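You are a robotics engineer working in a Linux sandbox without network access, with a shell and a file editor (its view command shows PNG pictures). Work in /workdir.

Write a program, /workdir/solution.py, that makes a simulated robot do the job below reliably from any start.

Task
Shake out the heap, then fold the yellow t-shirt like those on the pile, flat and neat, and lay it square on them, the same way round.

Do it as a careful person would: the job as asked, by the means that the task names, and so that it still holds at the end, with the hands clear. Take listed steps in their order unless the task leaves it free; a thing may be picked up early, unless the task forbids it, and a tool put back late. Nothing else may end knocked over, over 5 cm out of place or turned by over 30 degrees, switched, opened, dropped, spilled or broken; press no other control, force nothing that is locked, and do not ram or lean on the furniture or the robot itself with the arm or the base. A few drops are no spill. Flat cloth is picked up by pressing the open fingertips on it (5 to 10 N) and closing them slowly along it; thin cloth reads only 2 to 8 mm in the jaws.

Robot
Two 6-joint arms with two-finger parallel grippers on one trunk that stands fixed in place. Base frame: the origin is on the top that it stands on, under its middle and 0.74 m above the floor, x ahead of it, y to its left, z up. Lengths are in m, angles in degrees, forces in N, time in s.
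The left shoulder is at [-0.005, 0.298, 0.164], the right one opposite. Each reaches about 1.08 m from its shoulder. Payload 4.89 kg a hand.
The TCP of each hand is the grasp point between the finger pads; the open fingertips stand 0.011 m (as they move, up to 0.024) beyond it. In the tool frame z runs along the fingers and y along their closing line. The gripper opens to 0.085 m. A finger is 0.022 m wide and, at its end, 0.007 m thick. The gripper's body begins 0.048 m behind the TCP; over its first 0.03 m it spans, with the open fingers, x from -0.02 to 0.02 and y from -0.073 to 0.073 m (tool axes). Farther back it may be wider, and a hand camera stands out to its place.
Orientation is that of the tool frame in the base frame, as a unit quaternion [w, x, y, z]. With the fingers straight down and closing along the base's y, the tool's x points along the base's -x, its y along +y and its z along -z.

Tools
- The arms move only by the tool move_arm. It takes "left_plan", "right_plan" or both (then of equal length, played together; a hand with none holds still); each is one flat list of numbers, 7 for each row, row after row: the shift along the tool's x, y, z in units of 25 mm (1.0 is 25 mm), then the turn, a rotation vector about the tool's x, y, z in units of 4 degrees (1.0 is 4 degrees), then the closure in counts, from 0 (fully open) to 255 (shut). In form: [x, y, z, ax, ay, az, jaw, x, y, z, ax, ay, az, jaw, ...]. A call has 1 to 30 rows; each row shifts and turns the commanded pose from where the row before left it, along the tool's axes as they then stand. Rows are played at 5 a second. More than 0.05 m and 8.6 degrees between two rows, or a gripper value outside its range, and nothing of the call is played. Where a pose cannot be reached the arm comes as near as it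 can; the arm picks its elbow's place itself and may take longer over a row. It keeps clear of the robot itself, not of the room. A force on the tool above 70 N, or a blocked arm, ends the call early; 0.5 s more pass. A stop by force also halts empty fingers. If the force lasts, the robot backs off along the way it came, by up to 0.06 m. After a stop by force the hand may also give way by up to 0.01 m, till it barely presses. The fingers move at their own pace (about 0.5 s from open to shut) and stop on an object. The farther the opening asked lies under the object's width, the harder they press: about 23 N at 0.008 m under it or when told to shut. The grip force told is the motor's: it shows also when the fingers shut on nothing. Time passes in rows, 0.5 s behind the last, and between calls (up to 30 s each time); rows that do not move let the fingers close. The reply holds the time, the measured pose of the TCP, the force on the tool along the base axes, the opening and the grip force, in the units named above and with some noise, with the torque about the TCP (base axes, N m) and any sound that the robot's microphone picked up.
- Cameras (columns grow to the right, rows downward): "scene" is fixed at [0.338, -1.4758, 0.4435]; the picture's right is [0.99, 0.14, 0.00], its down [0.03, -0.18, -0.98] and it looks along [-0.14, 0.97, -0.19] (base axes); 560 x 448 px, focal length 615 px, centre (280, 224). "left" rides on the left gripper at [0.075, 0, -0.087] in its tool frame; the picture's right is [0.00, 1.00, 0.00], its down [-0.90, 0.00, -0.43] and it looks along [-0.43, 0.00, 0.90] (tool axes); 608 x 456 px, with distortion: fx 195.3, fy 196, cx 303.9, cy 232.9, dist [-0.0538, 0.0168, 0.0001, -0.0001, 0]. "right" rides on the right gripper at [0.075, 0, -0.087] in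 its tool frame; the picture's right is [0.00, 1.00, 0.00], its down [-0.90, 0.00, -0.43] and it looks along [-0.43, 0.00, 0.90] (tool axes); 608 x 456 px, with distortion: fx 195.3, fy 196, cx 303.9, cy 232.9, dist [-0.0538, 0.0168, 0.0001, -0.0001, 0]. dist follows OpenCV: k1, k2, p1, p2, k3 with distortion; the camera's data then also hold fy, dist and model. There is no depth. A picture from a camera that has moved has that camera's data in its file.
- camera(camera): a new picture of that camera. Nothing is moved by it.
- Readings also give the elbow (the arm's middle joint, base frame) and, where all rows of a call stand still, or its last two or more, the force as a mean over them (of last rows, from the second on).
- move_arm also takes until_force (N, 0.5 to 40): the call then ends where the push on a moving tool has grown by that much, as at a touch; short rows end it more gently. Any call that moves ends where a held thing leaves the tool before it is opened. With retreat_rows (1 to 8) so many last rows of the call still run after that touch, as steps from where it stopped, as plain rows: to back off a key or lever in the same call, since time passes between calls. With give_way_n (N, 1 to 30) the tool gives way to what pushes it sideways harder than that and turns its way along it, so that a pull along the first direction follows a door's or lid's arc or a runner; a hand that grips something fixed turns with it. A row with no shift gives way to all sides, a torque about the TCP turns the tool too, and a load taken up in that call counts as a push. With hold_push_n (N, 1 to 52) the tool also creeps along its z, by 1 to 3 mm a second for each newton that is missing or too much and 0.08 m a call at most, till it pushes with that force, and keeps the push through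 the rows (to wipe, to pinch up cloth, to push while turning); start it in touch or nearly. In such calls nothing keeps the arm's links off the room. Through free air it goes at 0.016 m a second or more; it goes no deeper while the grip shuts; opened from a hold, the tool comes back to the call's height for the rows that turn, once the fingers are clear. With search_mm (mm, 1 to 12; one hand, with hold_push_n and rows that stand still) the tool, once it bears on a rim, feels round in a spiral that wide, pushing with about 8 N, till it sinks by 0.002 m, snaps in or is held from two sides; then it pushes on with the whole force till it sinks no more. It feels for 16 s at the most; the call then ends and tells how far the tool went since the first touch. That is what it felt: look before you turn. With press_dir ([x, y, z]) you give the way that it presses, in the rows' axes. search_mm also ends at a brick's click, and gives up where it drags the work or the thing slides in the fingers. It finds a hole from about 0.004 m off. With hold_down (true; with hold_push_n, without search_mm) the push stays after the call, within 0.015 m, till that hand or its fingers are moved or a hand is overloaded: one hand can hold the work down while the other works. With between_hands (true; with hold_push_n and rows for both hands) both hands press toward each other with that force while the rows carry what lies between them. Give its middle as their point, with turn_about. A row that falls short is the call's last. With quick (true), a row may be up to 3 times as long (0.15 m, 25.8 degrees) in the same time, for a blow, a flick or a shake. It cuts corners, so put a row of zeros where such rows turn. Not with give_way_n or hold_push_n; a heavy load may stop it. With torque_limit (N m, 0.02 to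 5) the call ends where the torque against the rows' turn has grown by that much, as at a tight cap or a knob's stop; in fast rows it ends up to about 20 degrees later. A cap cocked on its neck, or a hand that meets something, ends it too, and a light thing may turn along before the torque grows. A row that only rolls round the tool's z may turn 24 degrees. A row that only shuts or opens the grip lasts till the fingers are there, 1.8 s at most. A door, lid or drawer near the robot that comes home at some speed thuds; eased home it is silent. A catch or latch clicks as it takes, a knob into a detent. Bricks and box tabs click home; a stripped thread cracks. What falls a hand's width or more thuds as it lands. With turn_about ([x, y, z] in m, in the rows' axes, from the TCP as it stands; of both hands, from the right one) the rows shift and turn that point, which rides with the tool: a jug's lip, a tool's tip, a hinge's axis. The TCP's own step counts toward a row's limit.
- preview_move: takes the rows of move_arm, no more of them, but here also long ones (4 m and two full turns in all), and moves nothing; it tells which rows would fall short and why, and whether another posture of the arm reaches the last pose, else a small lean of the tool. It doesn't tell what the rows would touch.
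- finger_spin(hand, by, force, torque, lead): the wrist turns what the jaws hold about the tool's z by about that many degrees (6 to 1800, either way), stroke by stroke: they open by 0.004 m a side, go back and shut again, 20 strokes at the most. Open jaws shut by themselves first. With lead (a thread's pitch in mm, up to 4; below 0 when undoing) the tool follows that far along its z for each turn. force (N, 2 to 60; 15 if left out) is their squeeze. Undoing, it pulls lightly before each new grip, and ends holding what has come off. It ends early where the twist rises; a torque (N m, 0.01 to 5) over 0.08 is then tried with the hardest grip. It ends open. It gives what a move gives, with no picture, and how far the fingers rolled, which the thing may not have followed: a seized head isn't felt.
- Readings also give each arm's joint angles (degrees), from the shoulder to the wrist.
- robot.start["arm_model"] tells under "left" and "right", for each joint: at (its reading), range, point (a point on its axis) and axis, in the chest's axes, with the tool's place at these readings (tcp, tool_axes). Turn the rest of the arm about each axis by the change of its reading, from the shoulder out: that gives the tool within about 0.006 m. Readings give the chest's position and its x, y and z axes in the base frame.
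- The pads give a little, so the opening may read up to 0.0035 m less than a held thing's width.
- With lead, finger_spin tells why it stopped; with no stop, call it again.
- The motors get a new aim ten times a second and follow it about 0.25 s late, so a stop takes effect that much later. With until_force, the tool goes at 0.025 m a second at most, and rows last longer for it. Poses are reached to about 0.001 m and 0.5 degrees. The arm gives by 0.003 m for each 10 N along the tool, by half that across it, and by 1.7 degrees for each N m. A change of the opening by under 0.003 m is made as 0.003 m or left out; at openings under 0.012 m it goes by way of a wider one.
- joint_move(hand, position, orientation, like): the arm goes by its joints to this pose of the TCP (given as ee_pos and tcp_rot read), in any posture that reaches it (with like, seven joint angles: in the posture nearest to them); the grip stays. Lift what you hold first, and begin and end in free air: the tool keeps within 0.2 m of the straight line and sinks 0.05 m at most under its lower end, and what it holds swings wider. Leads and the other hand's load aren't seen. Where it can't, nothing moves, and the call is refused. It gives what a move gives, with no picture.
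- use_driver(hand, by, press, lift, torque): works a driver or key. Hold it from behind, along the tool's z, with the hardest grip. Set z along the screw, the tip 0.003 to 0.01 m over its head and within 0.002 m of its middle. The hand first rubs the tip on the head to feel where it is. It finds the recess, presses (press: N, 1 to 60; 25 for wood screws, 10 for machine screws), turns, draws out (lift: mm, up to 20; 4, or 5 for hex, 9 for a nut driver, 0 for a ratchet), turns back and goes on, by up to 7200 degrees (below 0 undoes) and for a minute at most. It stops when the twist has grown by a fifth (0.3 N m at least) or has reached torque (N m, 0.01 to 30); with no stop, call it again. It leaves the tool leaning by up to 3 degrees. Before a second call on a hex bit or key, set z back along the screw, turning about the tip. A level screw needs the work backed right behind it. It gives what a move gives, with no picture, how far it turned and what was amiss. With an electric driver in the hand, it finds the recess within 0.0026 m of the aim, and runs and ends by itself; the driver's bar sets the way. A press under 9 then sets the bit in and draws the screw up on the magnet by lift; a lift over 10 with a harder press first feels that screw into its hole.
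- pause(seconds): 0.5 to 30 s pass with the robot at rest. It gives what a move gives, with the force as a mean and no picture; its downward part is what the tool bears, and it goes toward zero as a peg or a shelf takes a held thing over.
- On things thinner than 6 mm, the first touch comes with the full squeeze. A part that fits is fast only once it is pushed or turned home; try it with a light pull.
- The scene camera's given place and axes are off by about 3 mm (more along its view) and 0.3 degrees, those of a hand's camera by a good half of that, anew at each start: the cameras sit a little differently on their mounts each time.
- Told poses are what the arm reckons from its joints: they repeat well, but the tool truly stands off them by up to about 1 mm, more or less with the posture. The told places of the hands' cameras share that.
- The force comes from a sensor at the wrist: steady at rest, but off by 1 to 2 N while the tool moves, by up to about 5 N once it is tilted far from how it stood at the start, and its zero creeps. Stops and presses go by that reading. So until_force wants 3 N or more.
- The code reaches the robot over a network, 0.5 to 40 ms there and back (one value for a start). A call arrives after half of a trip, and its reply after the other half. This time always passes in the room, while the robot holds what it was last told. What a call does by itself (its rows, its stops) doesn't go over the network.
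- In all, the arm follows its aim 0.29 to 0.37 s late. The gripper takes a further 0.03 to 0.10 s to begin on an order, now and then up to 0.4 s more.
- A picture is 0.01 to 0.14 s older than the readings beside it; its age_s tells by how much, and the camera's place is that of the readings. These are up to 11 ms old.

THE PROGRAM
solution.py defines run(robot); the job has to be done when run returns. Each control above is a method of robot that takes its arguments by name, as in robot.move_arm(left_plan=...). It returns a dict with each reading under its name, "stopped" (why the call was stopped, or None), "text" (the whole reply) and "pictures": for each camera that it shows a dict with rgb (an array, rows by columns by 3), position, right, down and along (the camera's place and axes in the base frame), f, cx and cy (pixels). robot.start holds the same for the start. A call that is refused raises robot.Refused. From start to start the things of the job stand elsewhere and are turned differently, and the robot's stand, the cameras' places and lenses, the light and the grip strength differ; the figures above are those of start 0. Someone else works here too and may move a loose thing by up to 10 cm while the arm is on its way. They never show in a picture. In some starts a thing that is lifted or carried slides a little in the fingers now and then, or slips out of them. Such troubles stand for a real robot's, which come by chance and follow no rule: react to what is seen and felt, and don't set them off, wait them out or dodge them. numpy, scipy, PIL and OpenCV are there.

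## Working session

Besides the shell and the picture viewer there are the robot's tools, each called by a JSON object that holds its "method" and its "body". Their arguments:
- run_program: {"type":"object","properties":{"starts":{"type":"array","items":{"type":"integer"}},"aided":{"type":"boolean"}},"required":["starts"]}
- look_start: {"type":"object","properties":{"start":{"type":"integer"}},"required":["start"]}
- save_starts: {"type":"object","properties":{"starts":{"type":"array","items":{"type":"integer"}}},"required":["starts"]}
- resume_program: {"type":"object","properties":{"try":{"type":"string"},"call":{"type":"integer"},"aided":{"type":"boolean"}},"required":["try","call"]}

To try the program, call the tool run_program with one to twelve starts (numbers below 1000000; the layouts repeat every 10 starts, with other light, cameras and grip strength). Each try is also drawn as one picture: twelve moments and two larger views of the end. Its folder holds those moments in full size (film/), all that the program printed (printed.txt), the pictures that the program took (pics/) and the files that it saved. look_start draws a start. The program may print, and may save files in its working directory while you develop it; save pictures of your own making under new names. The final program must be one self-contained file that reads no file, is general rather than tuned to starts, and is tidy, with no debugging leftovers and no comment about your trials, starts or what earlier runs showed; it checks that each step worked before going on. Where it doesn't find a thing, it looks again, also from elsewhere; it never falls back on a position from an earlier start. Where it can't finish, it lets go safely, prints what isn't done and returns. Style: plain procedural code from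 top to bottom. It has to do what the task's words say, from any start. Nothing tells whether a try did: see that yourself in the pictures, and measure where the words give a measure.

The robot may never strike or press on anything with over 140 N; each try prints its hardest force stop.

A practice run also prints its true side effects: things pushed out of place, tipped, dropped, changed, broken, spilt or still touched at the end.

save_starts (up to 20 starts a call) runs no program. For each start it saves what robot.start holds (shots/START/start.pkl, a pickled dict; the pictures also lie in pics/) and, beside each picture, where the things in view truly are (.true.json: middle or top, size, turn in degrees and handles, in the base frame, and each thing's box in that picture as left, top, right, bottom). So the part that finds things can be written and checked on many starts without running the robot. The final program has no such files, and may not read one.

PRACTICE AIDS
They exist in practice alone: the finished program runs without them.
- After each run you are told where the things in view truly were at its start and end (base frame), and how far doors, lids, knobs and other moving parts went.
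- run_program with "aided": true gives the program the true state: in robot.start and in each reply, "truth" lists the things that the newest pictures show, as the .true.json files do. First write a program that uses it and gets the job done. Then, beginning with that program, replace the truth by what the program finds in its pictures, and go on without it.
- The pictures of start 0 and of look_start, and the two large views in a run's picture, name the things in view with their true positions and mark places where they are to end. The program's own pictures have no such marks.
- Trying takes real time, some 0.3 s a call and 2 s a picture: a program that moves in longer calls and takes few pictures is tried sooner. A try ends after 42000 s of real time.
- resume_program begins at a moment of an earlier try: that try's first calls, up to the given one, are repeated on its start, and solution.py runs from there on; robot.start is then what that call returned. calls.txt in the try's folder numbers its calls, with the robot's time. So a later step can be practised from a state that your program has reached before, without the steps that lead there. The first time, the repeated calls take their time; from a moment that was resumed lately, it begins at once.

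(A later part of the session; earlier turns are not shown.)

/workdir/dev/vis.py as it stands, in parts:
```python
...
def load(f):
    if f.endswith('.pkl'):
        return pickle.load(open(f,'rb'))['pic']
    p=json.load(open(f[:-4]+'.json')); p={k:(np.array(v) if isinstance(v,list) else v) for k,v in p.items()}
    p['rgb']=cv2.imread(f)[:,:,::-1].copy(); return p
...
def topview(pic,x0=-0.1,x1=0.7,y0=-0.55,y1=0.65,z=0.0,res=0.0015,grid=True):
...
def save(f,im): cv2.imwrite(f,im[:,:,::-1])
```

```bash
cd /workdir; cat dev/lib1.py dev/e3.py
```

```text
import time, pickle, os
import numpy as np, cv2
from scipy import ndimage
from scipy.spatial.transform import Rotation as Rot
np.set_printoptions(precision=3, suppress=True, linewidth=200)
HANDS = ('left', 'right')
SIDE = {'left': 1.0, 'right': -1.0}
S = {}
RES = 0.002
X0, X1, Y0, Y1 = -0.1, 0.7, -0.5, 0.7

def down(yaw=0.0, lean=(0.0, 0.0)):
    """Fingers down, turned by yaw, then leaning (degrees) so that they point toward +x, +y."""
    R = Rot.from_euler('z', yaw, degrees=True).as_matrix() @ np.diag([-1.0, 1.0, -1.0])
    return Rot.from_rotvec(np.radians([lean[1], -lean[0], 0.0])).as_matrix() @ R

def note(r):
    S['r'] = r
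    for l in r['text'].split('\n'):
        if not l.startswith(('clock', 'left_', 'right_', 'chest', 'head pan')) and 'joints allow' not in l:
            print('   >>', l)
    return r

def pose(h):
    r = S['r']; q = r[h + '_tcp_rot']
    return np.array(r[h + '_ee_pos'], float), Rot.from_quat([q[1], q[2], q[3], q[0]]).as_matrix()

def init(robot):
    S['robot'] = robot
    note(robot.start)
    S['gap'] = {h: (robot.start[h + '_opening'] if robot.start[h + '_grip_force'] < 5 else 0.0) for h in HANDS}
    S['n'] = 0; S['t0'] = time.time(); S['calls'] = 0

def show(tag=''):
    r = S['r']
    print('%-10s t=%.1f real=%.0f' % (tag, r['clock'], time.time() - S['t0']), *[' | %s %s F %s gap %.4f' % (h[0], r[h + '_ee_pos'], r[h + '_contact_force'], r[h + '_opening']) for h in HANDS], flush=True)

def counts(gap):
    return int(np.clip(round(255 * (1 - gap / 0.085)), 0, 255))

def tip(gap):
    return np.sqrt(0.0568 ** 2 - (gap / 2 - 0.0054) ** 2) - 0.0325

def move(*keys, **kw):
    """Each key: {hand: (position, rotation, gap), 'n': rows, 'step': m a row}; None keeps a value."""
    hands = [h for h in HANDS if any(h in k for k in keys)]
    cur = {h: (*pose(h), S['gap'][h]) for h in hands}
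    path = {h: [] for h in hands}
    big = 3 if kw.get('quick') else 1
    for k in keys:
        goal, n = {}, k.get('n', 1)
        for h in hands:
            g = (tuple(k.get(h, ())) + (None,) * 3)[:3]
            goal[h] = [c if v is None else np.array(v, float) for c, v in zip(cur[h], g)]
            n = max(n, np.linalg.norm(goal[h][0] - cur[h][0]) / k.get('step', 0.047 * big), np.degrees(Rot.from_matrix(cur[h][1].T @ goal[h][1]).magnitude()) / (8.2 * big))
        n = int(np.ceil(n - 1e-6))
        for h in hands:
            (p, R, g), (p2, R2, g2) = cur[h], goal[h]
            rv = Rot.from_matrix(R.T @ R2).as_rotvec()
            path[h] += [(p + (p2 - p) * t, R @ Rot.from_rotvec(rv * t).as_matrix(), g + (g2 - g) * t if k.get('ease') else g2) for t in np.arange(1, n + 1) / n]
            cur[h] = goal[h]
    n = len(path[hands[0]])
    for i in range(0, n, 30):
        args = {}
        for h in hands:
            p, R = pose(h); rows = []
            for p2, R2, g in path[h][i:i + 30]:
                d = R.T @ (p2 - p); rv = np.degrees(Rot.from_matrix(R.T @ R2).as_rotvec())
                d *= min(1, 0.0498 * big / max(np.linalg.norm(d), 1e-9)); rv *= min(1, 8.55 * big / max(np.linalg.norm(rv), 1e-9))
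                rows += [*map(float, d / 0.025), *map(float, rv / 4), counts(g)]
                p, R = p + R @ d, R @ Rot.from_rotvec(np.radians(rv)).as_matrix()
                S['gap'][h] = float(g)
            args[h + '_plan'] = rows
        r = note(S['robot'].move_arm(**args, **kw)); S['calls'] += 1
        if r['stopped']:
            print('   STOPPED', r['stopped'])
            return r
    for h in hands:
        e = np.linalg.norm(pose(h)[0] - cur[h][0])
        if e > 0.01 and 'hold_push_n' not in kw: print('   SHORT', h, round(e, 3), cur[h][0], S['r'][h + '_joint angles'])
    return r

def snap(cam, name=''):
    rr = S['robot'].camera(camera=cam); S['calls'] += 1
    pic = rr['pictures'][cam]
    r = {k: v for k, v in S['r'].items() if k != 'pictures'}
    for t in rr.get('truth') or []:
        if 'own_corners' in t: r['shirt'] = S['truth'] = t
    S['n'] += 1
    pickle.dump({'pic': pic, 'r': r, 'call': S['calls']}, open('snap_%03d_%s_%s.pkl' % (S['n'], name, cam), 'wb'))
    return pic

def project(pic, P):
    d = np.asarray(P, float) - pic['position']
    z = np.maximum(d @ pic['along'], 1e-3)
    x, y = d @ pic['right'] / z, d @ pic['down'] / z
    if 'dist' in pic:
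        k1, k2 = pic['dist'][:2]; r2 = np.minimum(x * x + y * y, 6)
        k = 1 + k1 * r2 + k2 * r2 * r2
        x, y = x * k, y * k
    return np.stack([x * pic['f'] + pic['cx'], y * pic.get('fy', pic['f']) + pic['cy']], -1)

GX, GY = np.meshgrid(np.arange(X0, X1, RES), np.arange(Y0, Y1, RES), indexing='ij')

def top_view(pic, z=0.004):
    uv = project(pic, np.stack([GX, GY, np.full_like(GX, z)], -1)).astype(np.float32)
    h, w = pic['rgb'].shape[:2]
    valid = (uv[..., 0] > 1) & (uv[..., 0] < w - 2) & (uv[..., 1] > 1) & (uv[..., 1] < h - 2) & (GY > -0.475) & (GX < 0.69) & (GX > -0.08)
    return cv2.remap(pic['rgb'], uv[..., 0], uv[..., 1], cv2.INTER_LINEAR), valid

def disk(r):
    n = int(round(r / RES)); return cv2.getStructuringElement(cv2.MORPH_ELLIPSE, (2 * n + 1, 2 * n + 1))

def cloth_mask(rgb, valid):
    f = cv2.GaussianBlur(rgb.astype(np.float32), (0, 0), 0.6) + 4
    grey = valid & (f.max(2) < 1.35 * f.min(2)) & (f.sum(2) > 150)
    f /= np.median(f[grey], 0)
    r, g, b = f[..., 0], f[..., 1], f[..., 2]
    warm = valid & (r > 1.6 * b) & (r > 0.3)
    near = cv2.dilate(warm.astype(np.uint8), disk(0.05)) > 0
    blue = valid & near & (b > 1.3 * r) & (b < 1.9 * r) & (b > 0.45)
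    white = valid & near & (r > 1.42) & (b > 1.25)
    m = cv2.morphologyEx((warm | blue | white).astype(np.uint8), cv2.MORPH_CLOSE, disk(0.006))
    return cv2.morphologyEx(ndimage.binary_fill_holes(m).astype(np.uint8), cv2.MORPH_OPEN, disk(0.004)) > 0

def shirt_points(pic):
    m = cloth_mask(*top_view(pic)) & ~((GX < 0.3) & (GY > 0.03) & (GY < 0.33))
    lab, n = ndimage.label(m)
    m = lab == 1 + np.argmax(ndimage.sum(m, lab, range(1, n + 1)))
    return np.c_[GX[m], GY[m]]
def at(p, z): return [p[0], p[1], z]

def grip_point(P, end, inset=0.022):
    near = P[np.linalg.norm(P - end, axis=1) < 0.06]
    d = near.mean(0) - end; d /= np.linalg.norm(d)
    return end + d * inset, d

def yaw_for(h, d, prefer):
    a = np.degrees(np.arctan2(d[1], d[0]))
    return prefer + (a - prefer + 90) % 180 - 90

def pinch(goals, V, soft=False):
    w = V['gap']
    move({h: (at(p, 0.12), down(y), w) for h, (p, y) in goals.items()}, {h: (at(p, tip(w) + (0.03 if soft else 0.018)),) for h, (p, y) in goals.items()})
    for h in goals: snap(h, 'hover')
    show('hover')
    if V['force'] or soft:
        if len(goals) == 1:
            move({h: (at(p, tip(w) - 0.004),) for h, (p, y) in goals.items()}, until_force=5)
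        else:
            move({h: (at(p, tip(w) + 0.004),) for h, (p, y) in goals.items()})
        show('touch')
        move({**{h: () for h in goals}, 'n': 2}, {**{h: (None, None, 0.0) for h in goals}, 'n': V['rows'], 'ease': True}, hold_push_n=7)
    else:
        move({**{h: (at(p, tip(w) + V['dz']),) for h, (p, y) in goals.items()}, 'n': 2})
        show('touch')
        move(*[{h: (at(p, tip(g) + V['dz']), None, g) for h, (p, y) in goals.items()} for g in np.linspace(w, 0, V['rows'] + 1)[1:]])
    show('shut')
    for h in goals: snap(h, 'shut')
    return all(S['r'][h + '_opening'] > 0.0008 for h in goals)

def pinch_sure(goals, V, soft=False):
    if pinch(goals, V, soft): return True
    print('PINCH FAILED')
    move({h: (at(p, 0.08), None, 0.07) for h, (p, y) in goals.items()})
    return pinch(goals, dict(gap=0.075, force=True, rows=8), soft)

def shake(hands, V):
    if not V['shake']: return
    d = np.array({1: [0, 0, -0.1], 2: [0, 0, -0.14], 3: [0.1, 0, 0]}[V['shake']])
    P = {h: pose(h)[0] for h in hands}
    a = {h: (P[h] + d,) for h in hands}; b = {h: (P[h],) for h in hands}
    move(a, b, a, b, a, b, quick=True)
    show('shaken')

def truth_line(tag):
    t = S.get('truth')
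    if t: print('TRUTH', tag, t['own_corners'], 'neck', t['neck'], 'open', t['lies_open'], 'top', t['top_z'])

def lay_two(V, tag, width, z):
    yc = -0.08
    now = {h: pose(h) for h in HANDS}
    move({h: (at(now[h][0], 0.15),) for h in HANDS}, {h: ([0.36, yc + SIDE[h] * (width / 2 - 0.02), z], down(-90 * SIDE[h], (0, -20 * SIDE[h]))) for h in HANDS})
    show('up')
    move({h: ([0.36, yc + SIDE[h] * (width / 2 + 0.04), z],) for h in HANDS}, until_force=3)
    show('taut')
    for c in ('left', 'right', 'scene'): snap(c, tag + 'hang')
    truth_line(tag + ' hang')
    half = (pose('left')[0][1] - pose('right')[0][1]) / 2 - 0.006
    print('width', 2 * half + 0.012)
    move({h: ([0.36, yc + SIDE[h] * half, z],) for h in HANDS})
    shake(HANDS, V)
    move({h: ([0.27, yc + SIDE[h] * half, z - 0.03],) for h in HANDS}, {h: ([0.55, yc + SIDE[h] * half, 0.09],) for h in HANDS}, {h: ([0.61, yc + SIDE[h] * half, 0.04],) for h in HANDS})
    show('laid')
    move({**{h: (None, None, 0.04) for h in HANDS}, 'n': 2}, {h: ([0.6, yc + SIDE[h] * (half + 0.03), 0.14],) for h in HANDS})
    show('free')
    move({'left': ([0.5, -0.02, 0.42], down(0), 0.085), 'right': ([0.45, -0.6, 0.35], down(0), 0.085)})
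    show('look')
    pic = snap('left', tag + 'flat'); snap('scene', tag + 'flat'); truth_line(tag + ' flat')
    return shirt_points(pic)

def run(robot):
    init(robot)
    k = int(os.getcwd().split('start')[-1]) % 12
    V = dict(gap=[0.04, 0.06, 0.085][k % 3], force=k >= 8, dz=[0.0, -0.002][k // 4 % 2], rows=[3, 6][k % 2], shake=k % 4)
    print(V)
    move({'left': ([0.3, -0.15, 0.25], down(0)), 'right': ([0.2, -0.9, 0.4], down(-60))})
    P = shirt_points(snap('left', 'heap'))
    c = P.mean(0)
    ok = P[(P[:, 0] > 0.12) & (P[:, 1] > -0.26)]
    end = ok[np.argmax(np.linalg.norm(ok - c, axis=1))]
    p, d = grip_point(P, end)
    if not pinch_sure({'left': (p, yaw_for('left', d, -20))}, V, soft=True): return
    move({'left': (at(p, 0.15),)}, {'left': ([0.45, -0.15, 0.55], down(-90, (0, -45))), 'right': ([0.42, -0.62, 0.3], down(90, (0, 60)))})
    show('up1')
    shake(['left'], V)
    snap('right', 'c1hang'); snap('left', 'c1hang'); snap('scene', 'c1hang'); truth_line('c1 hang')
    move({'left': ([0.45, 0.33, 0.05], down(-90)), 'right': ([0.5, -0.3, 0.38], down(30))})
    show('laid1')
    move({'left': (None, None, 0.05), 'n': 2}, {'left': ([0.45, 0.4, 0.15],), 'right': ([0.5, -0.15, 0.38], down(0))})
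    move({'left': ([0.42, 0.62, 0.3], down(-90, (0, -60)), 0.085), 'right': ([0.5, -0.02, 0.38], down(0))})
    show('look1')
    P = shirt_points(snap('right', 'c1flat')); truth_line('c1 flat')
    end = P[np.argmax(np.linalg.norm(P - [0.45, 0.33], axis=1))]
    p, d = grip_point(P, end)
    if not pinch_sure({'right': (p, yaw_for('right', d, 70))}, V): return
    move({'right': (at(p, 0.15),)}, {'right': ([0.45, 0.15, 0.6], down(90, (0, 55)))})
    show('up2')
    shake(['right'], V)
    snap('left', 'c2hang'); snap('right', 'c2hang'); snap('scene', 'c2hang'); truth_line('c2 hang')
    move({'right': ([0.45, -0.36, 0.05], down(90)), 'left': ([0.5, 0.1, 0.38], down(0))})
    show('laid2')
    P = shirt_points(snap('left', 'c2flat')); truth_line('c2 flat')
    held = pose('right')[0][:2]
    end = P[np.argmax(np.linalg.norm(P - held, axis=1))]
    p, d = grip_point(P, end)
    if not pinch_sure({'left': (p, yaw_for('left', d, -70))}, V): return
    P = lay_two(V, 'c3', np.linalg.norm(p - held), 0.45)
    for tag, idx, width, z in (('c4', (2, 3), 0.44, 0.48), ('c5', (0, 1), 0.28, 0.5)):
        ends = sorted([np.array(S['truth']['own_corners'][i][:2]) for i in idx], key=lambda e: -e[1])
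        goals = {}
        for h, e in zip(HANDS, ends):
            p, d = grip_point(P, e)
            p[0] = min(p[0], 0.61)
            goals[h] = (p, yaw_for(h, d, -60 * SIDE[h]))
        print(goals)
        if not pinch_sure(goals, V): return
        P = lay_two(V, tag, width, z)
    robot.pause(seconds=3); show('end')
```

View /workdir/start0/pics/000_scene.png

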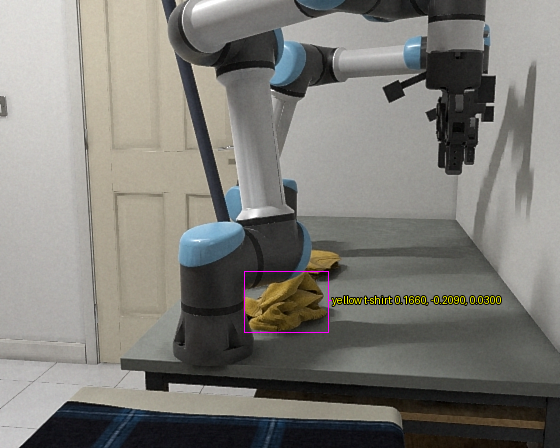

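```bash
cd /workdir; cat dev/kin.py dev/mock0.py dev/vis.py dev/mont.py dev/sheet1.py; ls runs/006_start14 runs/006_start14/*/ | head -120
```

```text
import numpy as np, pickle
from scipy.spatial.transform import Rotation as Rot
st=pickle.load(open('/workdir/shots/0/start.pkl','rb'))
AM=st['arm_model']; CH=np.array([0,0,0.164])
IDX=[0,1,3,4,5,6]
def fk(h,q):
    m=AM[h]; R=np.eye(3); t=np.zeros(3); pts=[]; axs=[]
    for k,i in enumerate(IDX):
        p=np.array(m['point'][i])+CH; a=np.array(m['axis'][i]); a=a/np.linalg.norm(a)
        pts.append(R@p+t); axs.append(R@a)
        r=Rot.from_rotvec(a*np.radians(q[k]-m['at'][i])).as_matrix()
        t=R@(p-r@p)+t; R=R@r
    return R@(np.array(m['tcp'])+CH)+t, R@np.array(m['tool_axes']).T, np.array(pts), np.array(axs)
def q0(h): return np.array([AM[h]['at'][i] for i in IDX])
def rng(h): return np.array([AM[h]['range'][i] for i in IDX])
def ik(h,p,R,q,it=30):
    q=np.array(q,float)
    for _ in range(it):
        P,RR,pts,axs=fk(h,q)
        e=np.r_[p-P,0.3*Rot.from_matrix(R@RR.T).as_rotvec()]
        if np.linalg.norm(e)<2e-4: break
        J=np.r_[np.cross(axs,P-pts).T,0.3*axs.T]
        dq=np.degrees(J.T@np.linalg.solve(J@J.T+1e-4*np.eye(6),e))
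        q+=dq*min(1,15/np.abs(dq).max())
    return q,np.linalg.norm(e)
def follow(h,p,R,q=None,n=12):
    q=q0(h) if q is None else q
    P,RR,_,_=fk(h,q); rv=Rot.from_matrix(RR.T@R).as_rotvec()
    for t in np.arange(1,n+1)/n:
        q,e=ik(h,P+(np.array(p)-P)*t,RR@Rot.from_rotvec(rv*t).as_matrix(),q)
    return q,e
import sys, os, pickle, numpy as np, runpy
sys.path.insert(0,'/workdir/dev')
from kin import *
from vis import ray
class Mock:
    def __init__(s):
        s.q={h:q0(h) for h in ('left','right')}; s.gap={'left':0.085,'right':0.085}; s.t=0; s.start=s.reply(); s.npic=0
    def reply(s):
        r={'stopped':None,'text':'clock','clock':s.t}
        for h in s.q:
            p,R,_,_=fk(h,s.q[h]); q=Rot.from_matrix(R).as_quat()
            r[h+'_ee_pos']=list(np.round(p,4).tolist()); r[h+'_tcp_rot']=[q[3],*q[:3]]; r[h+'_opening']=max(s.gap[h],0.003); r[h+'_grip_force']=0; r[h+'_contact_force']=[0,0,0]; r[h+'_joint angles']=s.q[h].round().tolist()
        return r
    def pause(s,seconds): return s.reply()
    def move_arm(s,left_plan=None,right_plan=None,**kw):
        plans={h:np.reshape(P,(-1,7)) for h,P in (('left',left_plan),('right',right_plan)) if P is not None}
        cur={h:fk(h,s.q[h])[:2] for h in plans}; n=len(next(iter(plans.values()))); assert n<=30; dmin=9
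        for i in range(n):
            for h,P in plans.items():
                row=P[i]; p,R=cur[h]; b=3 if kw.get('quick') else 1
                assert np.linalg.norm(row[:3])<=2*b and np.linalg.norm(row[3:6])*4<=8.6*b
                cur[h]=(p+R@row[:3]*0.025,R@Rot.from_rotvec(np.radians(row[3:6]*4)).as_matrix())
                q,e=ik(h,*cur[h],s.q[h]); r=rng(h)
                if e>0.003 or (q<r[:,0]).any() or (q>r[:,1]).any() or abs(q[4])<12: print('      !!',h,'row',i,'err %.3f'%e,q.round(),cur[h][0].round(2))
                s.q[h]=q; s.gap[h]=0.085*(1-row[6]/255)
            A=[np.r_[fk(h,s.q[h])[2][2:],[fk(h,s.q[h])[0]]] for h in s.q]
            dmin=min(dmin,np.linalg.norm(A[0][:,None]-A[1][None],axis=2).min())
            for a in A:
                if a[:-1,0].max()>0.63 or a[:-1,2].min()<0.07: print('      !! wall/table',a.round(2).tolist())
        if dmin<0.2: print('      !! arms',dmin)
        s.t+=0.2*n+0.5
        return s.reply()
    def camera(s,camera):
        h=camera if camera!='scene' else 'left'
        p,R,_,_=fk(h,s.q[h])
        pic={'position':p+R@[0.075,0,-0.087],'right':R@[0,1,0],'down':R@[-0.9026,0,-0.4306],'along':R@[-0.4306,0,0.9026],'f':195.3,'cx':304,'cy':233}
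        uv=np.stack(np.meshgrid(np.arange(608),np.arange(456)),-1); d=ray(pic,uv); P=pic['position']+d*(-pic['position'][2]/d[...,2:3])
        rgb=np.full((456,608,3),130,np.uint8)
        m=(np.hypot(P[...,0]-0.166,P[...,1]+0.2)<0.1) if s.npic==0 else ((P[...,0]-0.45)**2/0.01+(P[...,1]+0.03)**2/0.06<1)
        rgb[m]=(190,150,50); pic['rgb']=rgb; s.npic+=1
        return {'pictures':{camera:pic},'truth':[{'own_corners':[[0.45,0.2,0],[0.45,-0.25,0],[0.38,0.1,0],[0.5,-0.22,0]],'neck':0,'lies_open':0,'top_z':0}]}
for k in sys.argv[1:]:
    os.makedirs('/tmp/mock_start'+k,exist_ok=True); os.chdir('/tmp/mock_start'+k)
    runpy.run_path('/workdir/solution.py')['run'](Mock())
import numpy as np, cv2, pickle, json
def load(f):
    if f.endswith('.pkl'):
        return pickle.load(open(f,'rb'))['pic']
    p=json.load(open(f[:-4]+'.json')); p={k:(np.array(v) if isinstance(v,list) else v) for k,v in p.items()}
    p['rgb']=cv2.imread(f)[:,:,::-1].copy(); return p
def project(pic,P):
    d=np.asarray(P,float)-pic['position']
    z=d@pic['along']; zz=np.where(z>1e-3,z,1e-3)
    x=d@pic['right']/zz; y=d@pic['down']/zz
    if 'dist' in pic:
        k1,k2,p1,p2,k3=pic['dist']; r2=np.minimum(x*x+y*y,6)
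        k=1+k1*r2+k2*r2*r2
        x,y=x*k+2*p1*x*y+p2*(r2+2*x*x), y*k+p1*(r2+2*y*y)+2*p2*x*y
    return np.stack([x*pic['f']+pic['cx'], y*pic.get('fy',pic['f'])+pic['cy']],-1)
def ray(pic,uv):
    uv=np.asarray(uv,float)
    x0=(uv[...,0]-pic['cx'])/pic['f']; y0=(uv[...,1]-pic['cy'])/pic.get('fy',pic['f'])
    x,y=x0,y0
    if 'dist' in pic:
        k1,k2=pic['dist'][:2]
        for _ in range(12):
            r2=x*x+y*y; k=1+k1*r2+k2*r2*r2; x,y=x0/k,y0/k
    return x[...,None]*pic['right']+y[...,None]*pic['down']+pic['along']
def on_plane(pic,uv,z=0.0):
    d=ray(pic,uv); return pic['position']+d*((z-pic['position'][2])/d[...,2:3])
def topview(pic,x0=-0.1,x1=0.7,y0=-0.55,y1=0.65,z=0.0,res=0.0015,grid=True):
    X,Y=np.meshgrid(np.arange(x0,x1,res),np.arange(y0,y1,res),indexing='ij')
    uv=project(pic,np.stack([X,Y,np.full_like(X,z)],-1)).astype(np.float32)
    im=cv2.remap(pic['rgb'],uv[...,0],uv[...,1],cv2.INTER_CUBIC)
    if grid:
        for x in np.arange(np.ceil(x0*10)/10,x1,0.1):
            cv2.putText(im,'%.1f'%x,(2,int((x-x0)/res)+4),0,0.4,(255,0,255))
            for y in np.arange(np.ceil(y0*10)/10,y1,0.1):
                cv2.circle(im,(int(round((y-y0)/res)),int(round((x-x0)/res))),1,(255,0,255),-1)
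        for y in np.arange(np.ceil(y0*10)/10,y1,0.1):
            cv2.putText(im,'%.1f'%y,(int((y-y0)/res)-12,12),0,0.4,(255,0,255))
    return im
def save(f,im): cv2.imwrite(f,im[:,:,::-1])
import sys, glob
from PIL import Image, ImageDraw
out=sys.argv[1]; cols=int(sys.argv[2]); sc=float(sys.argv[3]); fs=sys.argv[4:]
ims=[Image.open(f).convert('RGB') for f in fs]
ims=[i.resize((int(i.width*sc),int(i.height*sc)),Image.LANCZOS) for i in ims]
w=max(i.width for i in ims);h=max(i.height for i in ims)
M=Image.new('RGB',(w*cols,h*((len(ims)+cols-1)//cols)))
for k,(im,f) in enumerate(zip(ims,fs)):
    ImageDraw.Draw(im).text((3,3),f.split('/')[-1],fill=(255,0,255))
    M.paste(im,((k%cols)*w,(k//cols)*h))
M.save(out)
from vis import *
import glob,sys
def tile(run,tag):
    fs=[f for f in sorted(glob.glob(f'../runs/{run}/snap_*_{tag}_*.pkl')) if 'scene' not in f]
    if not fs: return np.zeros((250,375,3),np.uint8)
    d=pickle.load(open(fs[0],'rb')); res=0.002
    im=topview(d['pic'],0.2,0.7,-0.42,0.33,z=0.004,res=res,grid=False)[:250,:375].copy()
    t=d['r'].get('shirt')
    if t:
        for p,n in zip(t['own_corners']+[t['neck']],['H0','H1','S0','S1','N']):
            c=(int((p[1]+0.42)/res),int((p[0]-0.2)/res)); cv2.circle(im,c,2,(255,0,255),-1); cv2.putText(im,n,(c[0]+3,c[1]),0,0.4,(255,0,255))
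    cv2.putText(im,run[-2:]+tag,(3,12),0,0.45,(0,0,0))
    return im
rows=[np.concatenate([tile(f'006_start{k}',t) for t in ['c1flat','c2flat','c3flat','c4flat','c5flat']],1) for k in sys.argv[2:]]
save(sys.argv[1],np.concatenate(rows,0))
runs/006_start14:
calls.txt
film
film.png
pics
printed.txt
snap_001_heap_left.pkl
snap_002_hover_left.pkl
snap_003_shut_left.pkl
snap_004_c1hang_right.pkl
snap_005_c1hang_left.pkl
snap_006_c1hang_scene.pkl
snap_007_c1flat_right.pkl
snap_008_hover_right.pkl
snap_009_shut_right.pkl
snap_010_c2hang_left.pkl
snap_011_c2hang_right.pkl
snap_012_c2hang_scene.pkl
snap_013_c2flat_left.pkl
snap_014_hover_left.pkl
snap_015_shut_left.pkl
snap_016_c3hang_left.pkl
snap_017_c3hang_right.pkl
snap_018_c3hang_scene.pkl
snap_019_c3flat_left.pkl
snap_020_c3flat_scene.pkl
snap_021_hover_left.pkl
snap_022_hover_right.pkl
snap_023_shut_left.pkl
snap_024_shut_right.pkl
snap_025_c4hang_left.pkl
snap_026_c4hang_right.pkl
snap_027_c4hang_scene.pkl
snap_028_c4flat_left.pkl
snap_029_c4flat_scene.pkl
snap_030_hover_left.pkl
snap_031_hover_right.pkl
snap_032_shut_left.pkl
snap_033_shut_right.pkl
snap_034_c5hang_left.pkl
snap_035_c5hang_right.pkl
snap_036_c5hang_scene.pkl
snap_037_c5flat_left.pkl
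snap_038_c5flat_scene.pkl
solution.py

runs/006_start14/film/:
00_0s.png
01_12s.png
02_25s.png
03_39s.png
04_44s.png
05_58s.png
06_73s.png
07_84s.png
08_96s.png
09_101s.png
10_121s.png
11_130s.png

runs/006_start14/pics/:
000_left.json
000_left.png
000_right.json
000_right.png
000_scene.json
000_scene.png
002_left.json
002_left.png
005_left.json
005_left.png
009_left.json
009_left.png
013_right.json
013_right.png
014_left.json
014_left.png
015_scene.json
015_scene.png
020_right.json
020_right.png
023_right.json
023_right.png
027_right.json
027_right.png
031_left.json
031_left.png
032_right.json
032_right.png
033_scene.json
033_scene.png
035_left.json
035_left.png
038_left.json
038_left.png
041_left.json
041_left.png
045_left.json
045_left.png
046_right.json
046_right.png
047_scene.json
047_scene.png
054_left.json
054_left.png
056_scene.json
056_scene.png
058_left.json
058_left.png
059_right.json
059_right.png
063_left.json
063_left.png
064_right.json
064_right.png
067_left.json
067_left.png
068_right.json
068_right.png
069_scene.json
```

```bash
cd /workdir/dev; python sheet1.py /tmp/s1.png 12 14 16 17; python mont.py /tmp/m1.png 4 0.75 ../runs/006_start14/pics/015_scene.png ../runs/006_start14/pics/033_scene.png ../runs/006_start14/pics/047_scene.png ../runs/006_start14/pics/069_scene.png ../runs/006_start14/pics/013_right.png ../runs/006_start14/pics/031_left.png ../runs/006_start14/pics/045_left.png ../runs/006_start14/pics/067_left.png ../runs/006_start14/pics/002_left.png ../runs/006_start14/pics/005_left.png ../runs/006_start14/pics/009_left.png ../runs/006_start14/pics/054_left.png; cat ../runs/006_start14/calls.txt | cut -c1-150 | head -70
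```

```text
1 2.8 s move_arm
2 2.8 s camera
3 5.6 s move_arm
4 5.6 s camera
5 7.7 s move_arm
6 11.6 s move_arm
7 11.6 s camera
8 16.8 s move_arm
9 18.8 s move_arm
10 18.8 s camera
11 18.9 s camera
12 18.9 s camera
13 22.6 s move_arm
14 24.9 s move_arm
15 27.3 s move_arm
16 27.3 s camera
17 31.2 s move_arm
18 31.3 s camera
19 32.4 s move_arm
20 38.5 s move_arm
21 38.5 s camera
22 41.9 s move_arm
23 43.9 s move_arm
24 43.9 s camera
25 43.9 s camera
26 43.9 s camera
27 47.9 s move_arm
28 47.9 s camera
29 51.6 s move_arm
30 51.6 s camera
31 52.7 s move_arm
32 55.4 s move_arm
33 55.4 s camera
34 58.4 s move_arm
35 61.5 s move_arm
36 61.5 s camera
37 61.6 s camera
38 61.6 s camera
39 62.6 s move_arm
40 64.6 s move_arm
41 68.3 s move_arm
42 70.2 s move_arm
43 73.3 s move_arm
44 73.3 s camera
45 73.3 s camera
46 77.0 s move_arm
47 77.0 s camera
48 77.0 s camera
49 78.1 s move_arm
50 84.3 s move_arm
51 84.3 s camera
52 84.4 s camera
53 87.5 s move_arm
54 89.1 s move_arm
55 89.1 s camera
56 89.2 s camera
57 89.2 s camera
58 90.1 s move_arm
59 92.0 s move_arm
60 95.7 s move_arm
61 97.8 s move_arm
62 100.9 s move_arm
63 100.9 s camera
64 101.0 s camera
65 104.5 s move_arm
66 104.5 s camera
67 104.6 s camera
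68 105.7 s move_arm
69 108.8 s move_arm
70 108.8 s camera
```

View /tmp/s1.png

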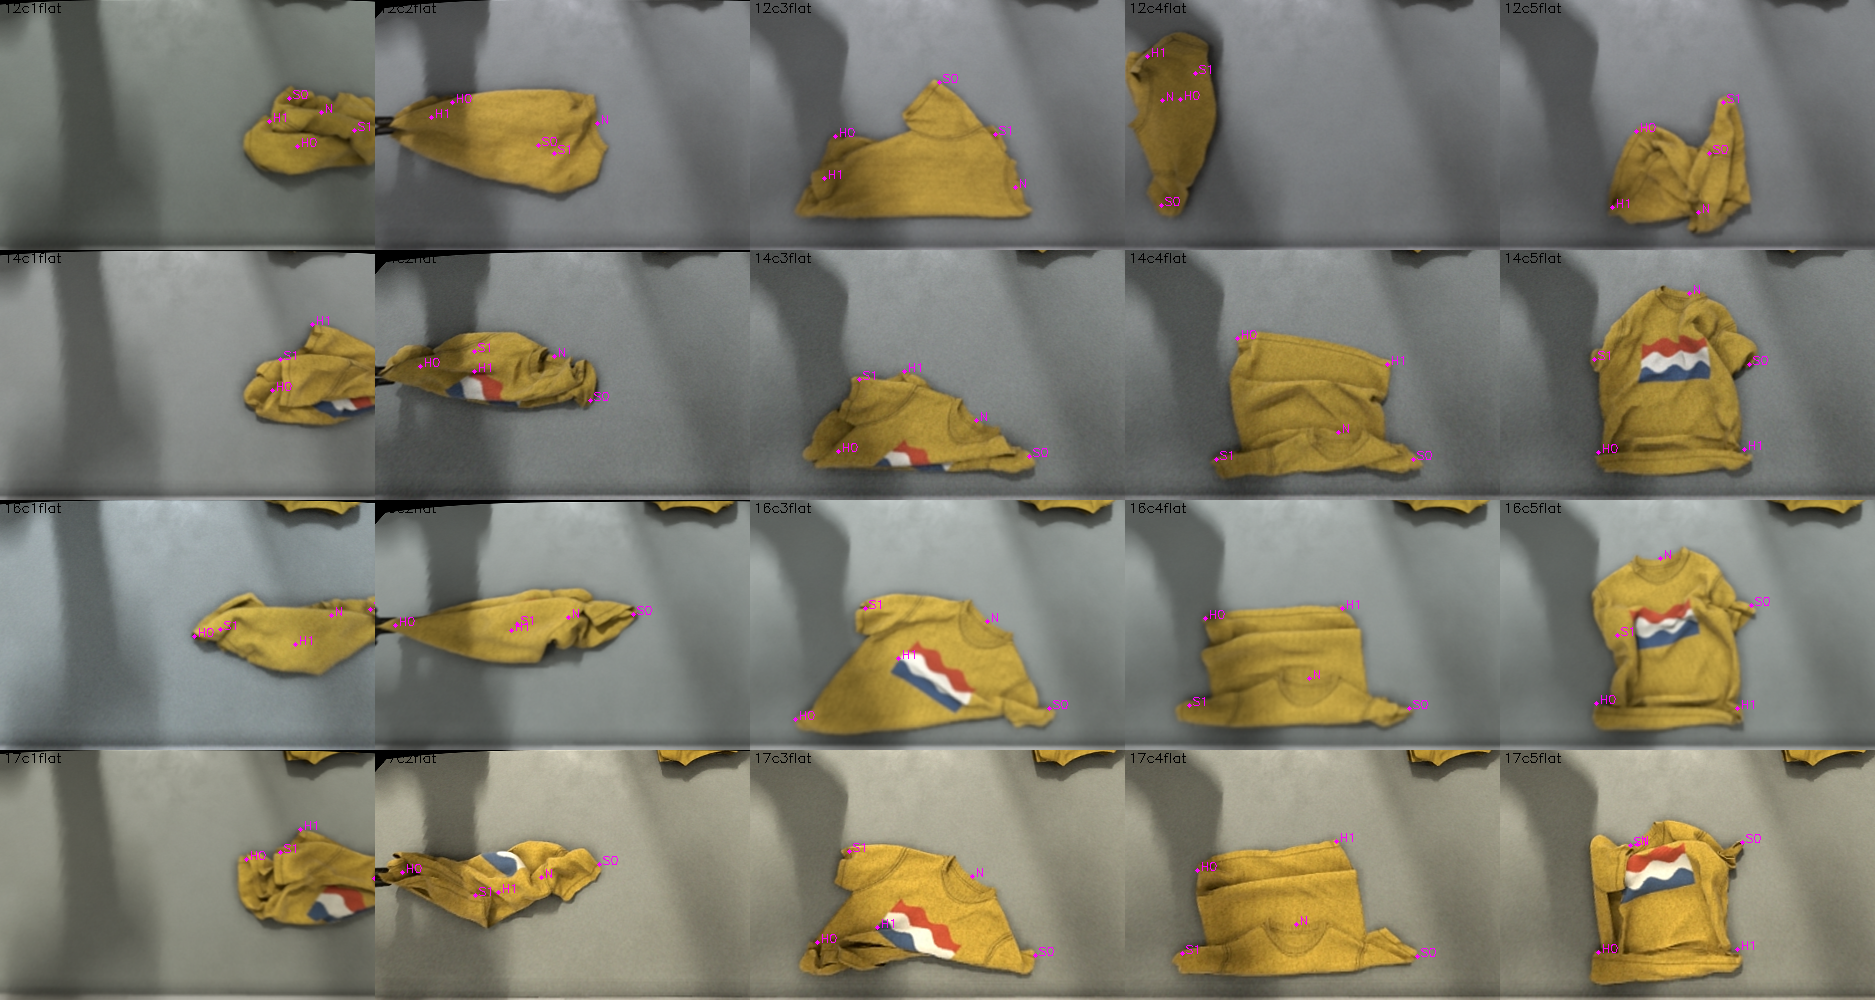

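View /tmp/m1.png

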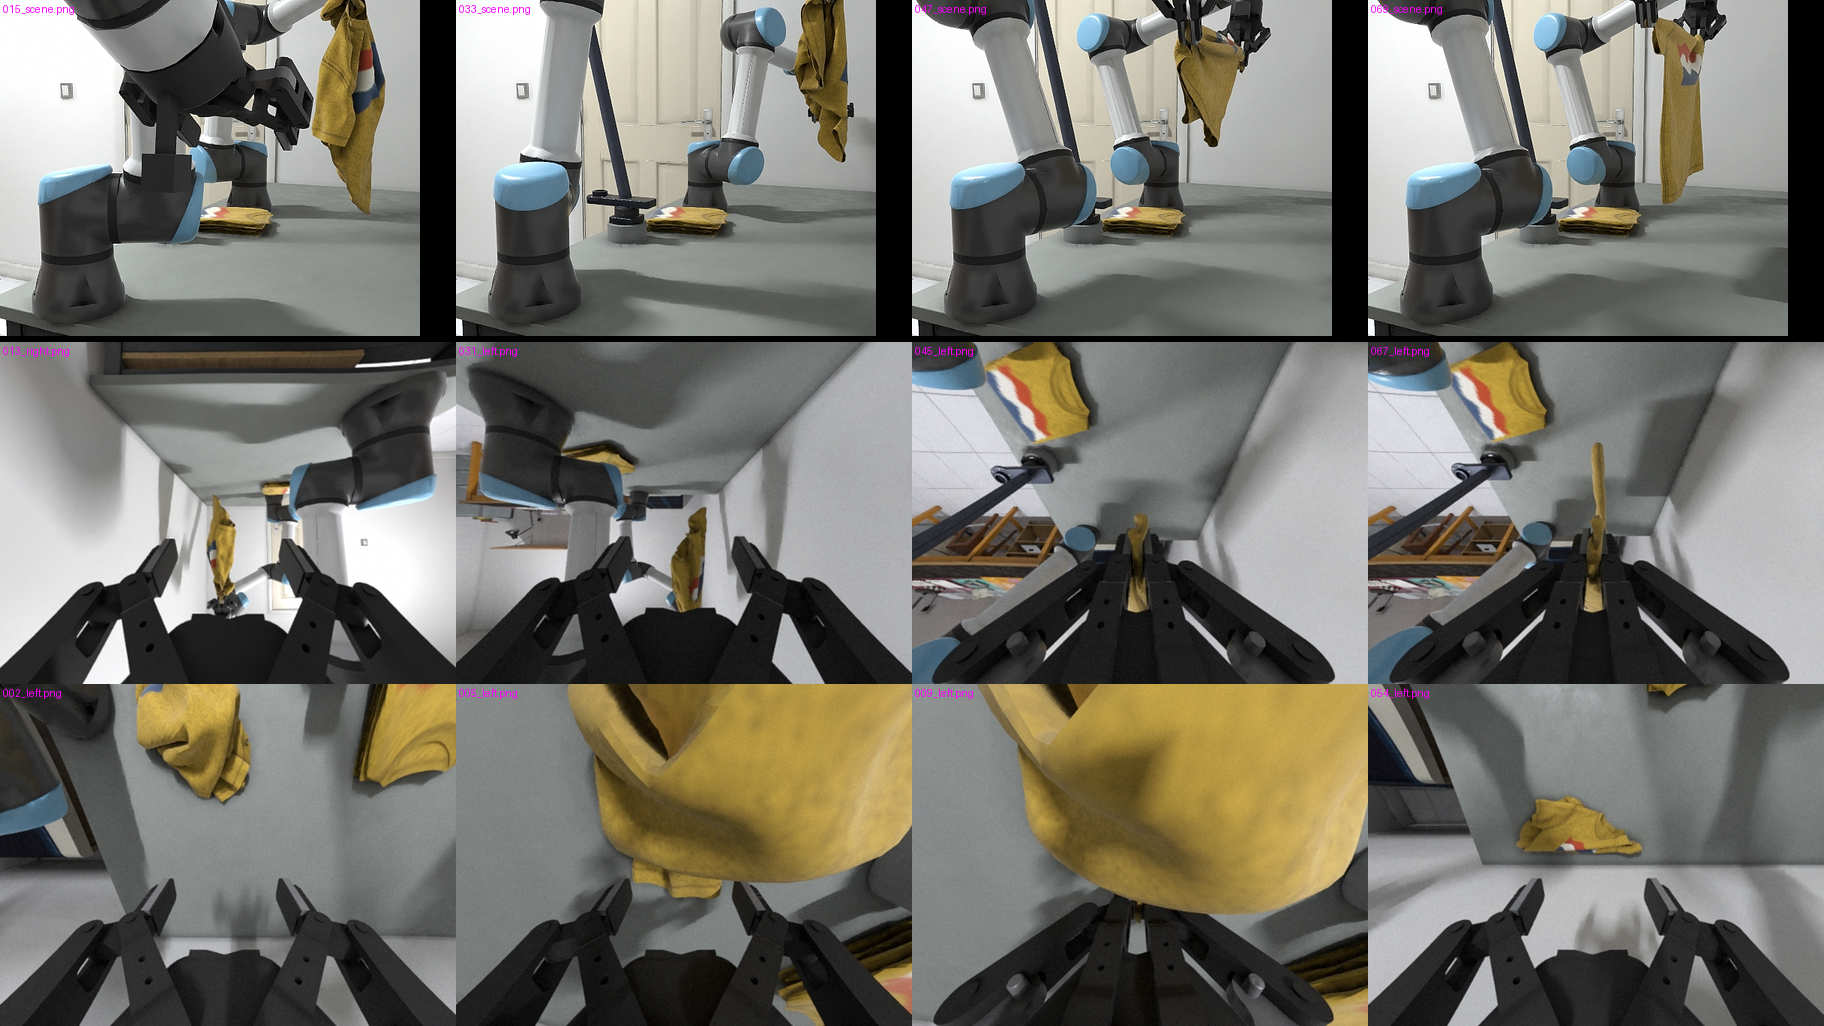

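```bash
cd /workdir; python - <<'E'
import json,glob,pickle,numpy as np
for k in range(10):
    seen={}
    for f in glob.glob(f'shots/{k}/pics/*.true.json'):
        d=json.load(open(f))
        for t in (d if isinstance(d,list) else d.get('things',d)):
            seen[t['name']]=t
    print(k,[(n,{a:b for a,b in t.items() if a in('middle','top','pos','turn','size','yaw')}) for n,t in seen.items()])
print(open(glob.glob('shots/0/pics/*.true.json')[0]).read()[:1500])
st=pickle.load(open('shots/0/start.pkl','rb'))
for h in ('left','right'):
    print(h,st['arm_model'][h])
print(st.keys())
E
tail -20 runs/006_start14/printed.txt; grep -n -i "true\|side" runs/006_start14/printed.txt | head
```

```text
0 [('yellow t-shirt', {})]
1 [('yellow t-shirt', {})]
2 [('yellow t-shirt', {})]
3 [('yellow t-shirt', {})]
4 [('yellow t-shirt', {})]
5 [('yellow t-shirt', {})]
6 [('yellow t-shirt', {})]
7 [('yellow t-shirt', {})]
8 [('yellow t-shirt', {})]
9 [('yellow t-shirt', {})]
{"time_s": 0.0, "things": [{"name": "yellow t-shirt", "centre": [0.166, -0.209, 0.03], "corners": [[0.17, -0.314, 0.003], [0.258, -0.208, 0.007], [0.193, -0.104, 0.03], [0.043, -0.23, 0.023]], "top_z": 0.097, "own_corners": [[0.203, -0.225, 0.001], [0.151, -0.228, 0.001], [0.053, -0.229, 0.001], [0.206, -0.15, 0.001]], "lies_open": 0.2, "neck": [0.147, -0.223, 0.046], "box": [244, 271, 328, 332]}]}
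left {'at': [28.15, 20.42, 0.0, 68.05, 88.59, 89.9, 28.22], 'range': [[-170.0, 170.0], [-95.0, 112.0], [0.0, 0.0], [2.0, 164.0], [-66.0, 273.0], [-170.0, 170.0], [-175.0, 175.0]], 'point': [[0.06, 0.42, 0.0], [-0.0051, 0.2983, 0.0], [-0.0051, 0.2983, 0.0], [0.1875, 0.3439, 0.3983], [0.533, 0.159, 0.4088], [0.4731, 0.047, 0.4088], [0.5614, -0.0004, 0.309]], 'axis': [[0.0, 0.0, -1.0], [0.4717, 0.8818, 0.0], [0.0, 0.0, 0.0], [0.4717, 0.8818, 0.0], [-0.4717, -0.8818, 0.0], [0.8818, -0.4717, 0.0021], [-0.0011, 0.0026, 1.0]], 'slides': [False, False, False, False, False, False, False], 'tcp': [0.5615, -0.0007, 0.1669], 'tool_axes': [[-1.0, -0.0014, -0.0011], [-0.0014, 1.0, -0.0026], [0.0011, -0.0026, -1.0]]}
right {'at': [-41.46, -12.07, 0.0, 97.59, 85.51, 90.03, -41.51], 'range': [[-170.0, 170.0], [-95.0, 112.0], [0.0, 0.0], [2.0, 164.0], [-66.0, 273.0], [-170.0, 170.0], [-175.0, 175.0]], 'point': [[0.06, -0.42, 0.0], [0.1514, -0.3166, 0.0], [0.1514, -0.3166, 0.0], [-0.002, -0.3559, 0.4156], [0.2909, -0.6146, 0.4463], [0.375, -0.5195, 0.4463], [0.4499, -0.5857, 0.3463]], 'axis': [[0.0, 0.0, 1.0], [0.6621, 0.7495, 0.0], [0.0, 0.0, 0.0], [0.6621, 0.7495, 0.0], [-0.6621, -0.7495, 0.0], [-0.7495, 0.6621, 0.0002], [-0.0005, -0.0003, -1.0]], 'slides': [False, False, False, False, False, False, False], 'tcp': [0.4498, -0.5857, 0.2042], 'tool_axes': [[-1.0, -0.0009, 0.0005], [-0.0009, 1.0, -0.0003], [-0.0005, -0.0003, -1.0]]}
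dict_keys(['stopped', 'text', 'clock', 'left_ee_pos', 'left_tcp_rot', 'left_contact_force', 'left_torque', 'left_opening', 'left_grip_force', 'left_joint angles', 'left_elbow', 'right_ee_pos', 'right_tcp_rot', 'right_contact_force', 'right_torque', 'right_opening', 'right_grip_force', 'right_joint angles', 'right_elbow', 'chest position', 'chest axes', 'pictures', 'arm_model'])
laid       t=95.7 real=6325  | l [0.6087, 0.1276, 0.039] F [0.7, -0.9, -0.2] gap 0.0056  | r [0.6081, -0.2905, 0.0406] F [-0.1, 0.8, 1.0] gap 0.0040
free       t=97.8 real=6513  | l [0.6009, 0.1606, 0.1399] F [1.1, 0.8, 0.1] gap 0.0396  | r [0.6005, -0.3192, 0.1397] F [0.4, -0.9, 0.3] gap 0.0400
look       t=100.9 real=6544  | l [0.4995, -0.0196, 0.4198] F [0.0, 0.2, -0.3] gap 0.0848  | r [0.4501, -0.6008, 0.3498] F [0.3, -0.3, 0.2] gap 0.0851
TRUTH c4 flat [[0.377, -0.194, 0.008], [0.429, 0.105, 0.002], [0.619, 0.157, 0.008], [0.618, -0.237, 0.005]] neck [0.565, 0.007, 0.017] open 0.56 top 0.046
{'left': (array([0.44 , 0.086]), np.float64(-60.63462998151488)), 'right': (array([ 0.391, -0.177]), np.float64(50.23527694475641))}
hover      t=104.5 real=6608  | l [0.4396, 0.0851, 0.0283] F [0.0, 0.2, 0.8] gap 0.0848  | r [0.3905, -0.1777, 0.0285] F [0.7, 0.0, 0.6] gap 0.0851
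touch      t=105.7 real=6698  | l [0.44, 0.0854, 0.0123] F [-1.1, 0.2, 6.7] gap 0.0857  | r [0.3914, -0.177, 0.0108] F [0.0, -0.5, 1.5] gap 0.0851
shut       t=108.8 real=6998  | l [0.4408, 0.086, 0.0257] F [-0.3, -0.4, 10.7] gap 0.0040  | r [0.391, -0.177, 0.0242] F [-0.8, 0.2, 3.8] gap 0.0036
up         t=111.7 real=7336  | l [0.3607, 0.0381, 0.496] F [1.1, 0.3, -1.1] gap 0.0036  | r [0.3587, -0.1993, 0.4992] F [-0.1, -0.7, 0.4] gap 0.0029
   >> stopped in row 2 (left hand): the force on the tool changed by as much as was asked; the commanded pose now lies on the row's line, as far along as the tool got
   STOPPED stopped in row 2 (left hand): the force on the tool changed by as much as was asked; the commanded pose now lies on the row's line, as far along as the tool got
taut       t=114.1 real=7541  | l [0.361, 0.0714, 0.4987] F [0.7, -0.8, -0.5] gap 0.0036  | r [0.3601, -0.2315, 0.4994] F [0.5, 1.5, 0.5] gap 0.0029
TRUTH c5 hang [[0.361, -0.236, 0.486], [0.36, 0.073, 0.489], [0.329, 0.077, 0.179], [0.347, -0.223, 0.164]] neck [0.371, -0.04, 0.112] open 0.13 top 0.506
width 0.3029
shaken     t=116.9 real=7799  | l [0.359, 0.0655, 0.5004] F [1.0, -0.2, -0.5] gap 0.0036  | r [0.3597, -0.2261, 0.5001] F [0.8, 0.2, 1.0] gap 0.0029
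laid       t=120.8 real=8128  | l [0.6087, 0.0665, 0.0394] F [0.6, -0.1, 0.0] gap 0.0036  | r [0.609, -0.2232, 0.0402] F [0.0, 0.4, 1.1] gap 0.0029
free       t=122.7 real=8229  | l [0.6, 0.0952, 0.1402] F [1.1, 0.7, -0.9] gap 0.0396  | r [0.5996, -0.2559, 0.1395] F [0.5, -1.3, 1.0] gap 0.0400
look       t=125.8 real=8250  | l [0.4993, -0.0203, 0.4191] F [0.0, 0.0, 0.1] gap 0.0851  | r [0.4509, -0.6004, 0.3488] F [0.7, -0.5, 0.5] gap 0.0851
TRUTH c5 flat [[0.606, -0.223, 0.024], [0.6, 0.068, 0.033], [0.429, 0.078, 0.001], [0.419, -0.231, 0.001]] neck [0.288, -0.042, 0.012] open 0.63 top 0.044
end        t=125.8 real=8268  | l [0.4993, -0.0203, 0.4191] F [0.0, 0.0, 0.1] gap 0.0851  | r [0.4509, -0.6004, 0.3488] F [0.7, -0.5, 0.5] gap 0.0851
```

```bash
cd /workdir/dev; cat > /tmp/p.py <<'E'
import sys; sys.path.insert(0,'/workdir/dev')
from vis import *
import glob
ims=[]
for k in range(12,24):
    fs=sorted(glob.glob(f'../runs/006_start{k}/snap_*c3hang_left.pkl'))
    if not fs: fs=sorted(glob.glob(f'../runs/006_start{k}/snap_*heap_left.pkl'))
    im=topview(load(fs[0]),-0.1,0.4,-0.05,0.45,z=0.042,res=0.00125); cv2.putText(im,str(k),(200,30),0,0.8,(255,255,255),2); ims.append(im[:400,:400])
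save('/tmp/p.png',np.concatenate([np.concatenate(ims[i:i+4],1) for i in (0,4,8)],0))
E
python /tmp/p.py
```

```text
(no output)
```

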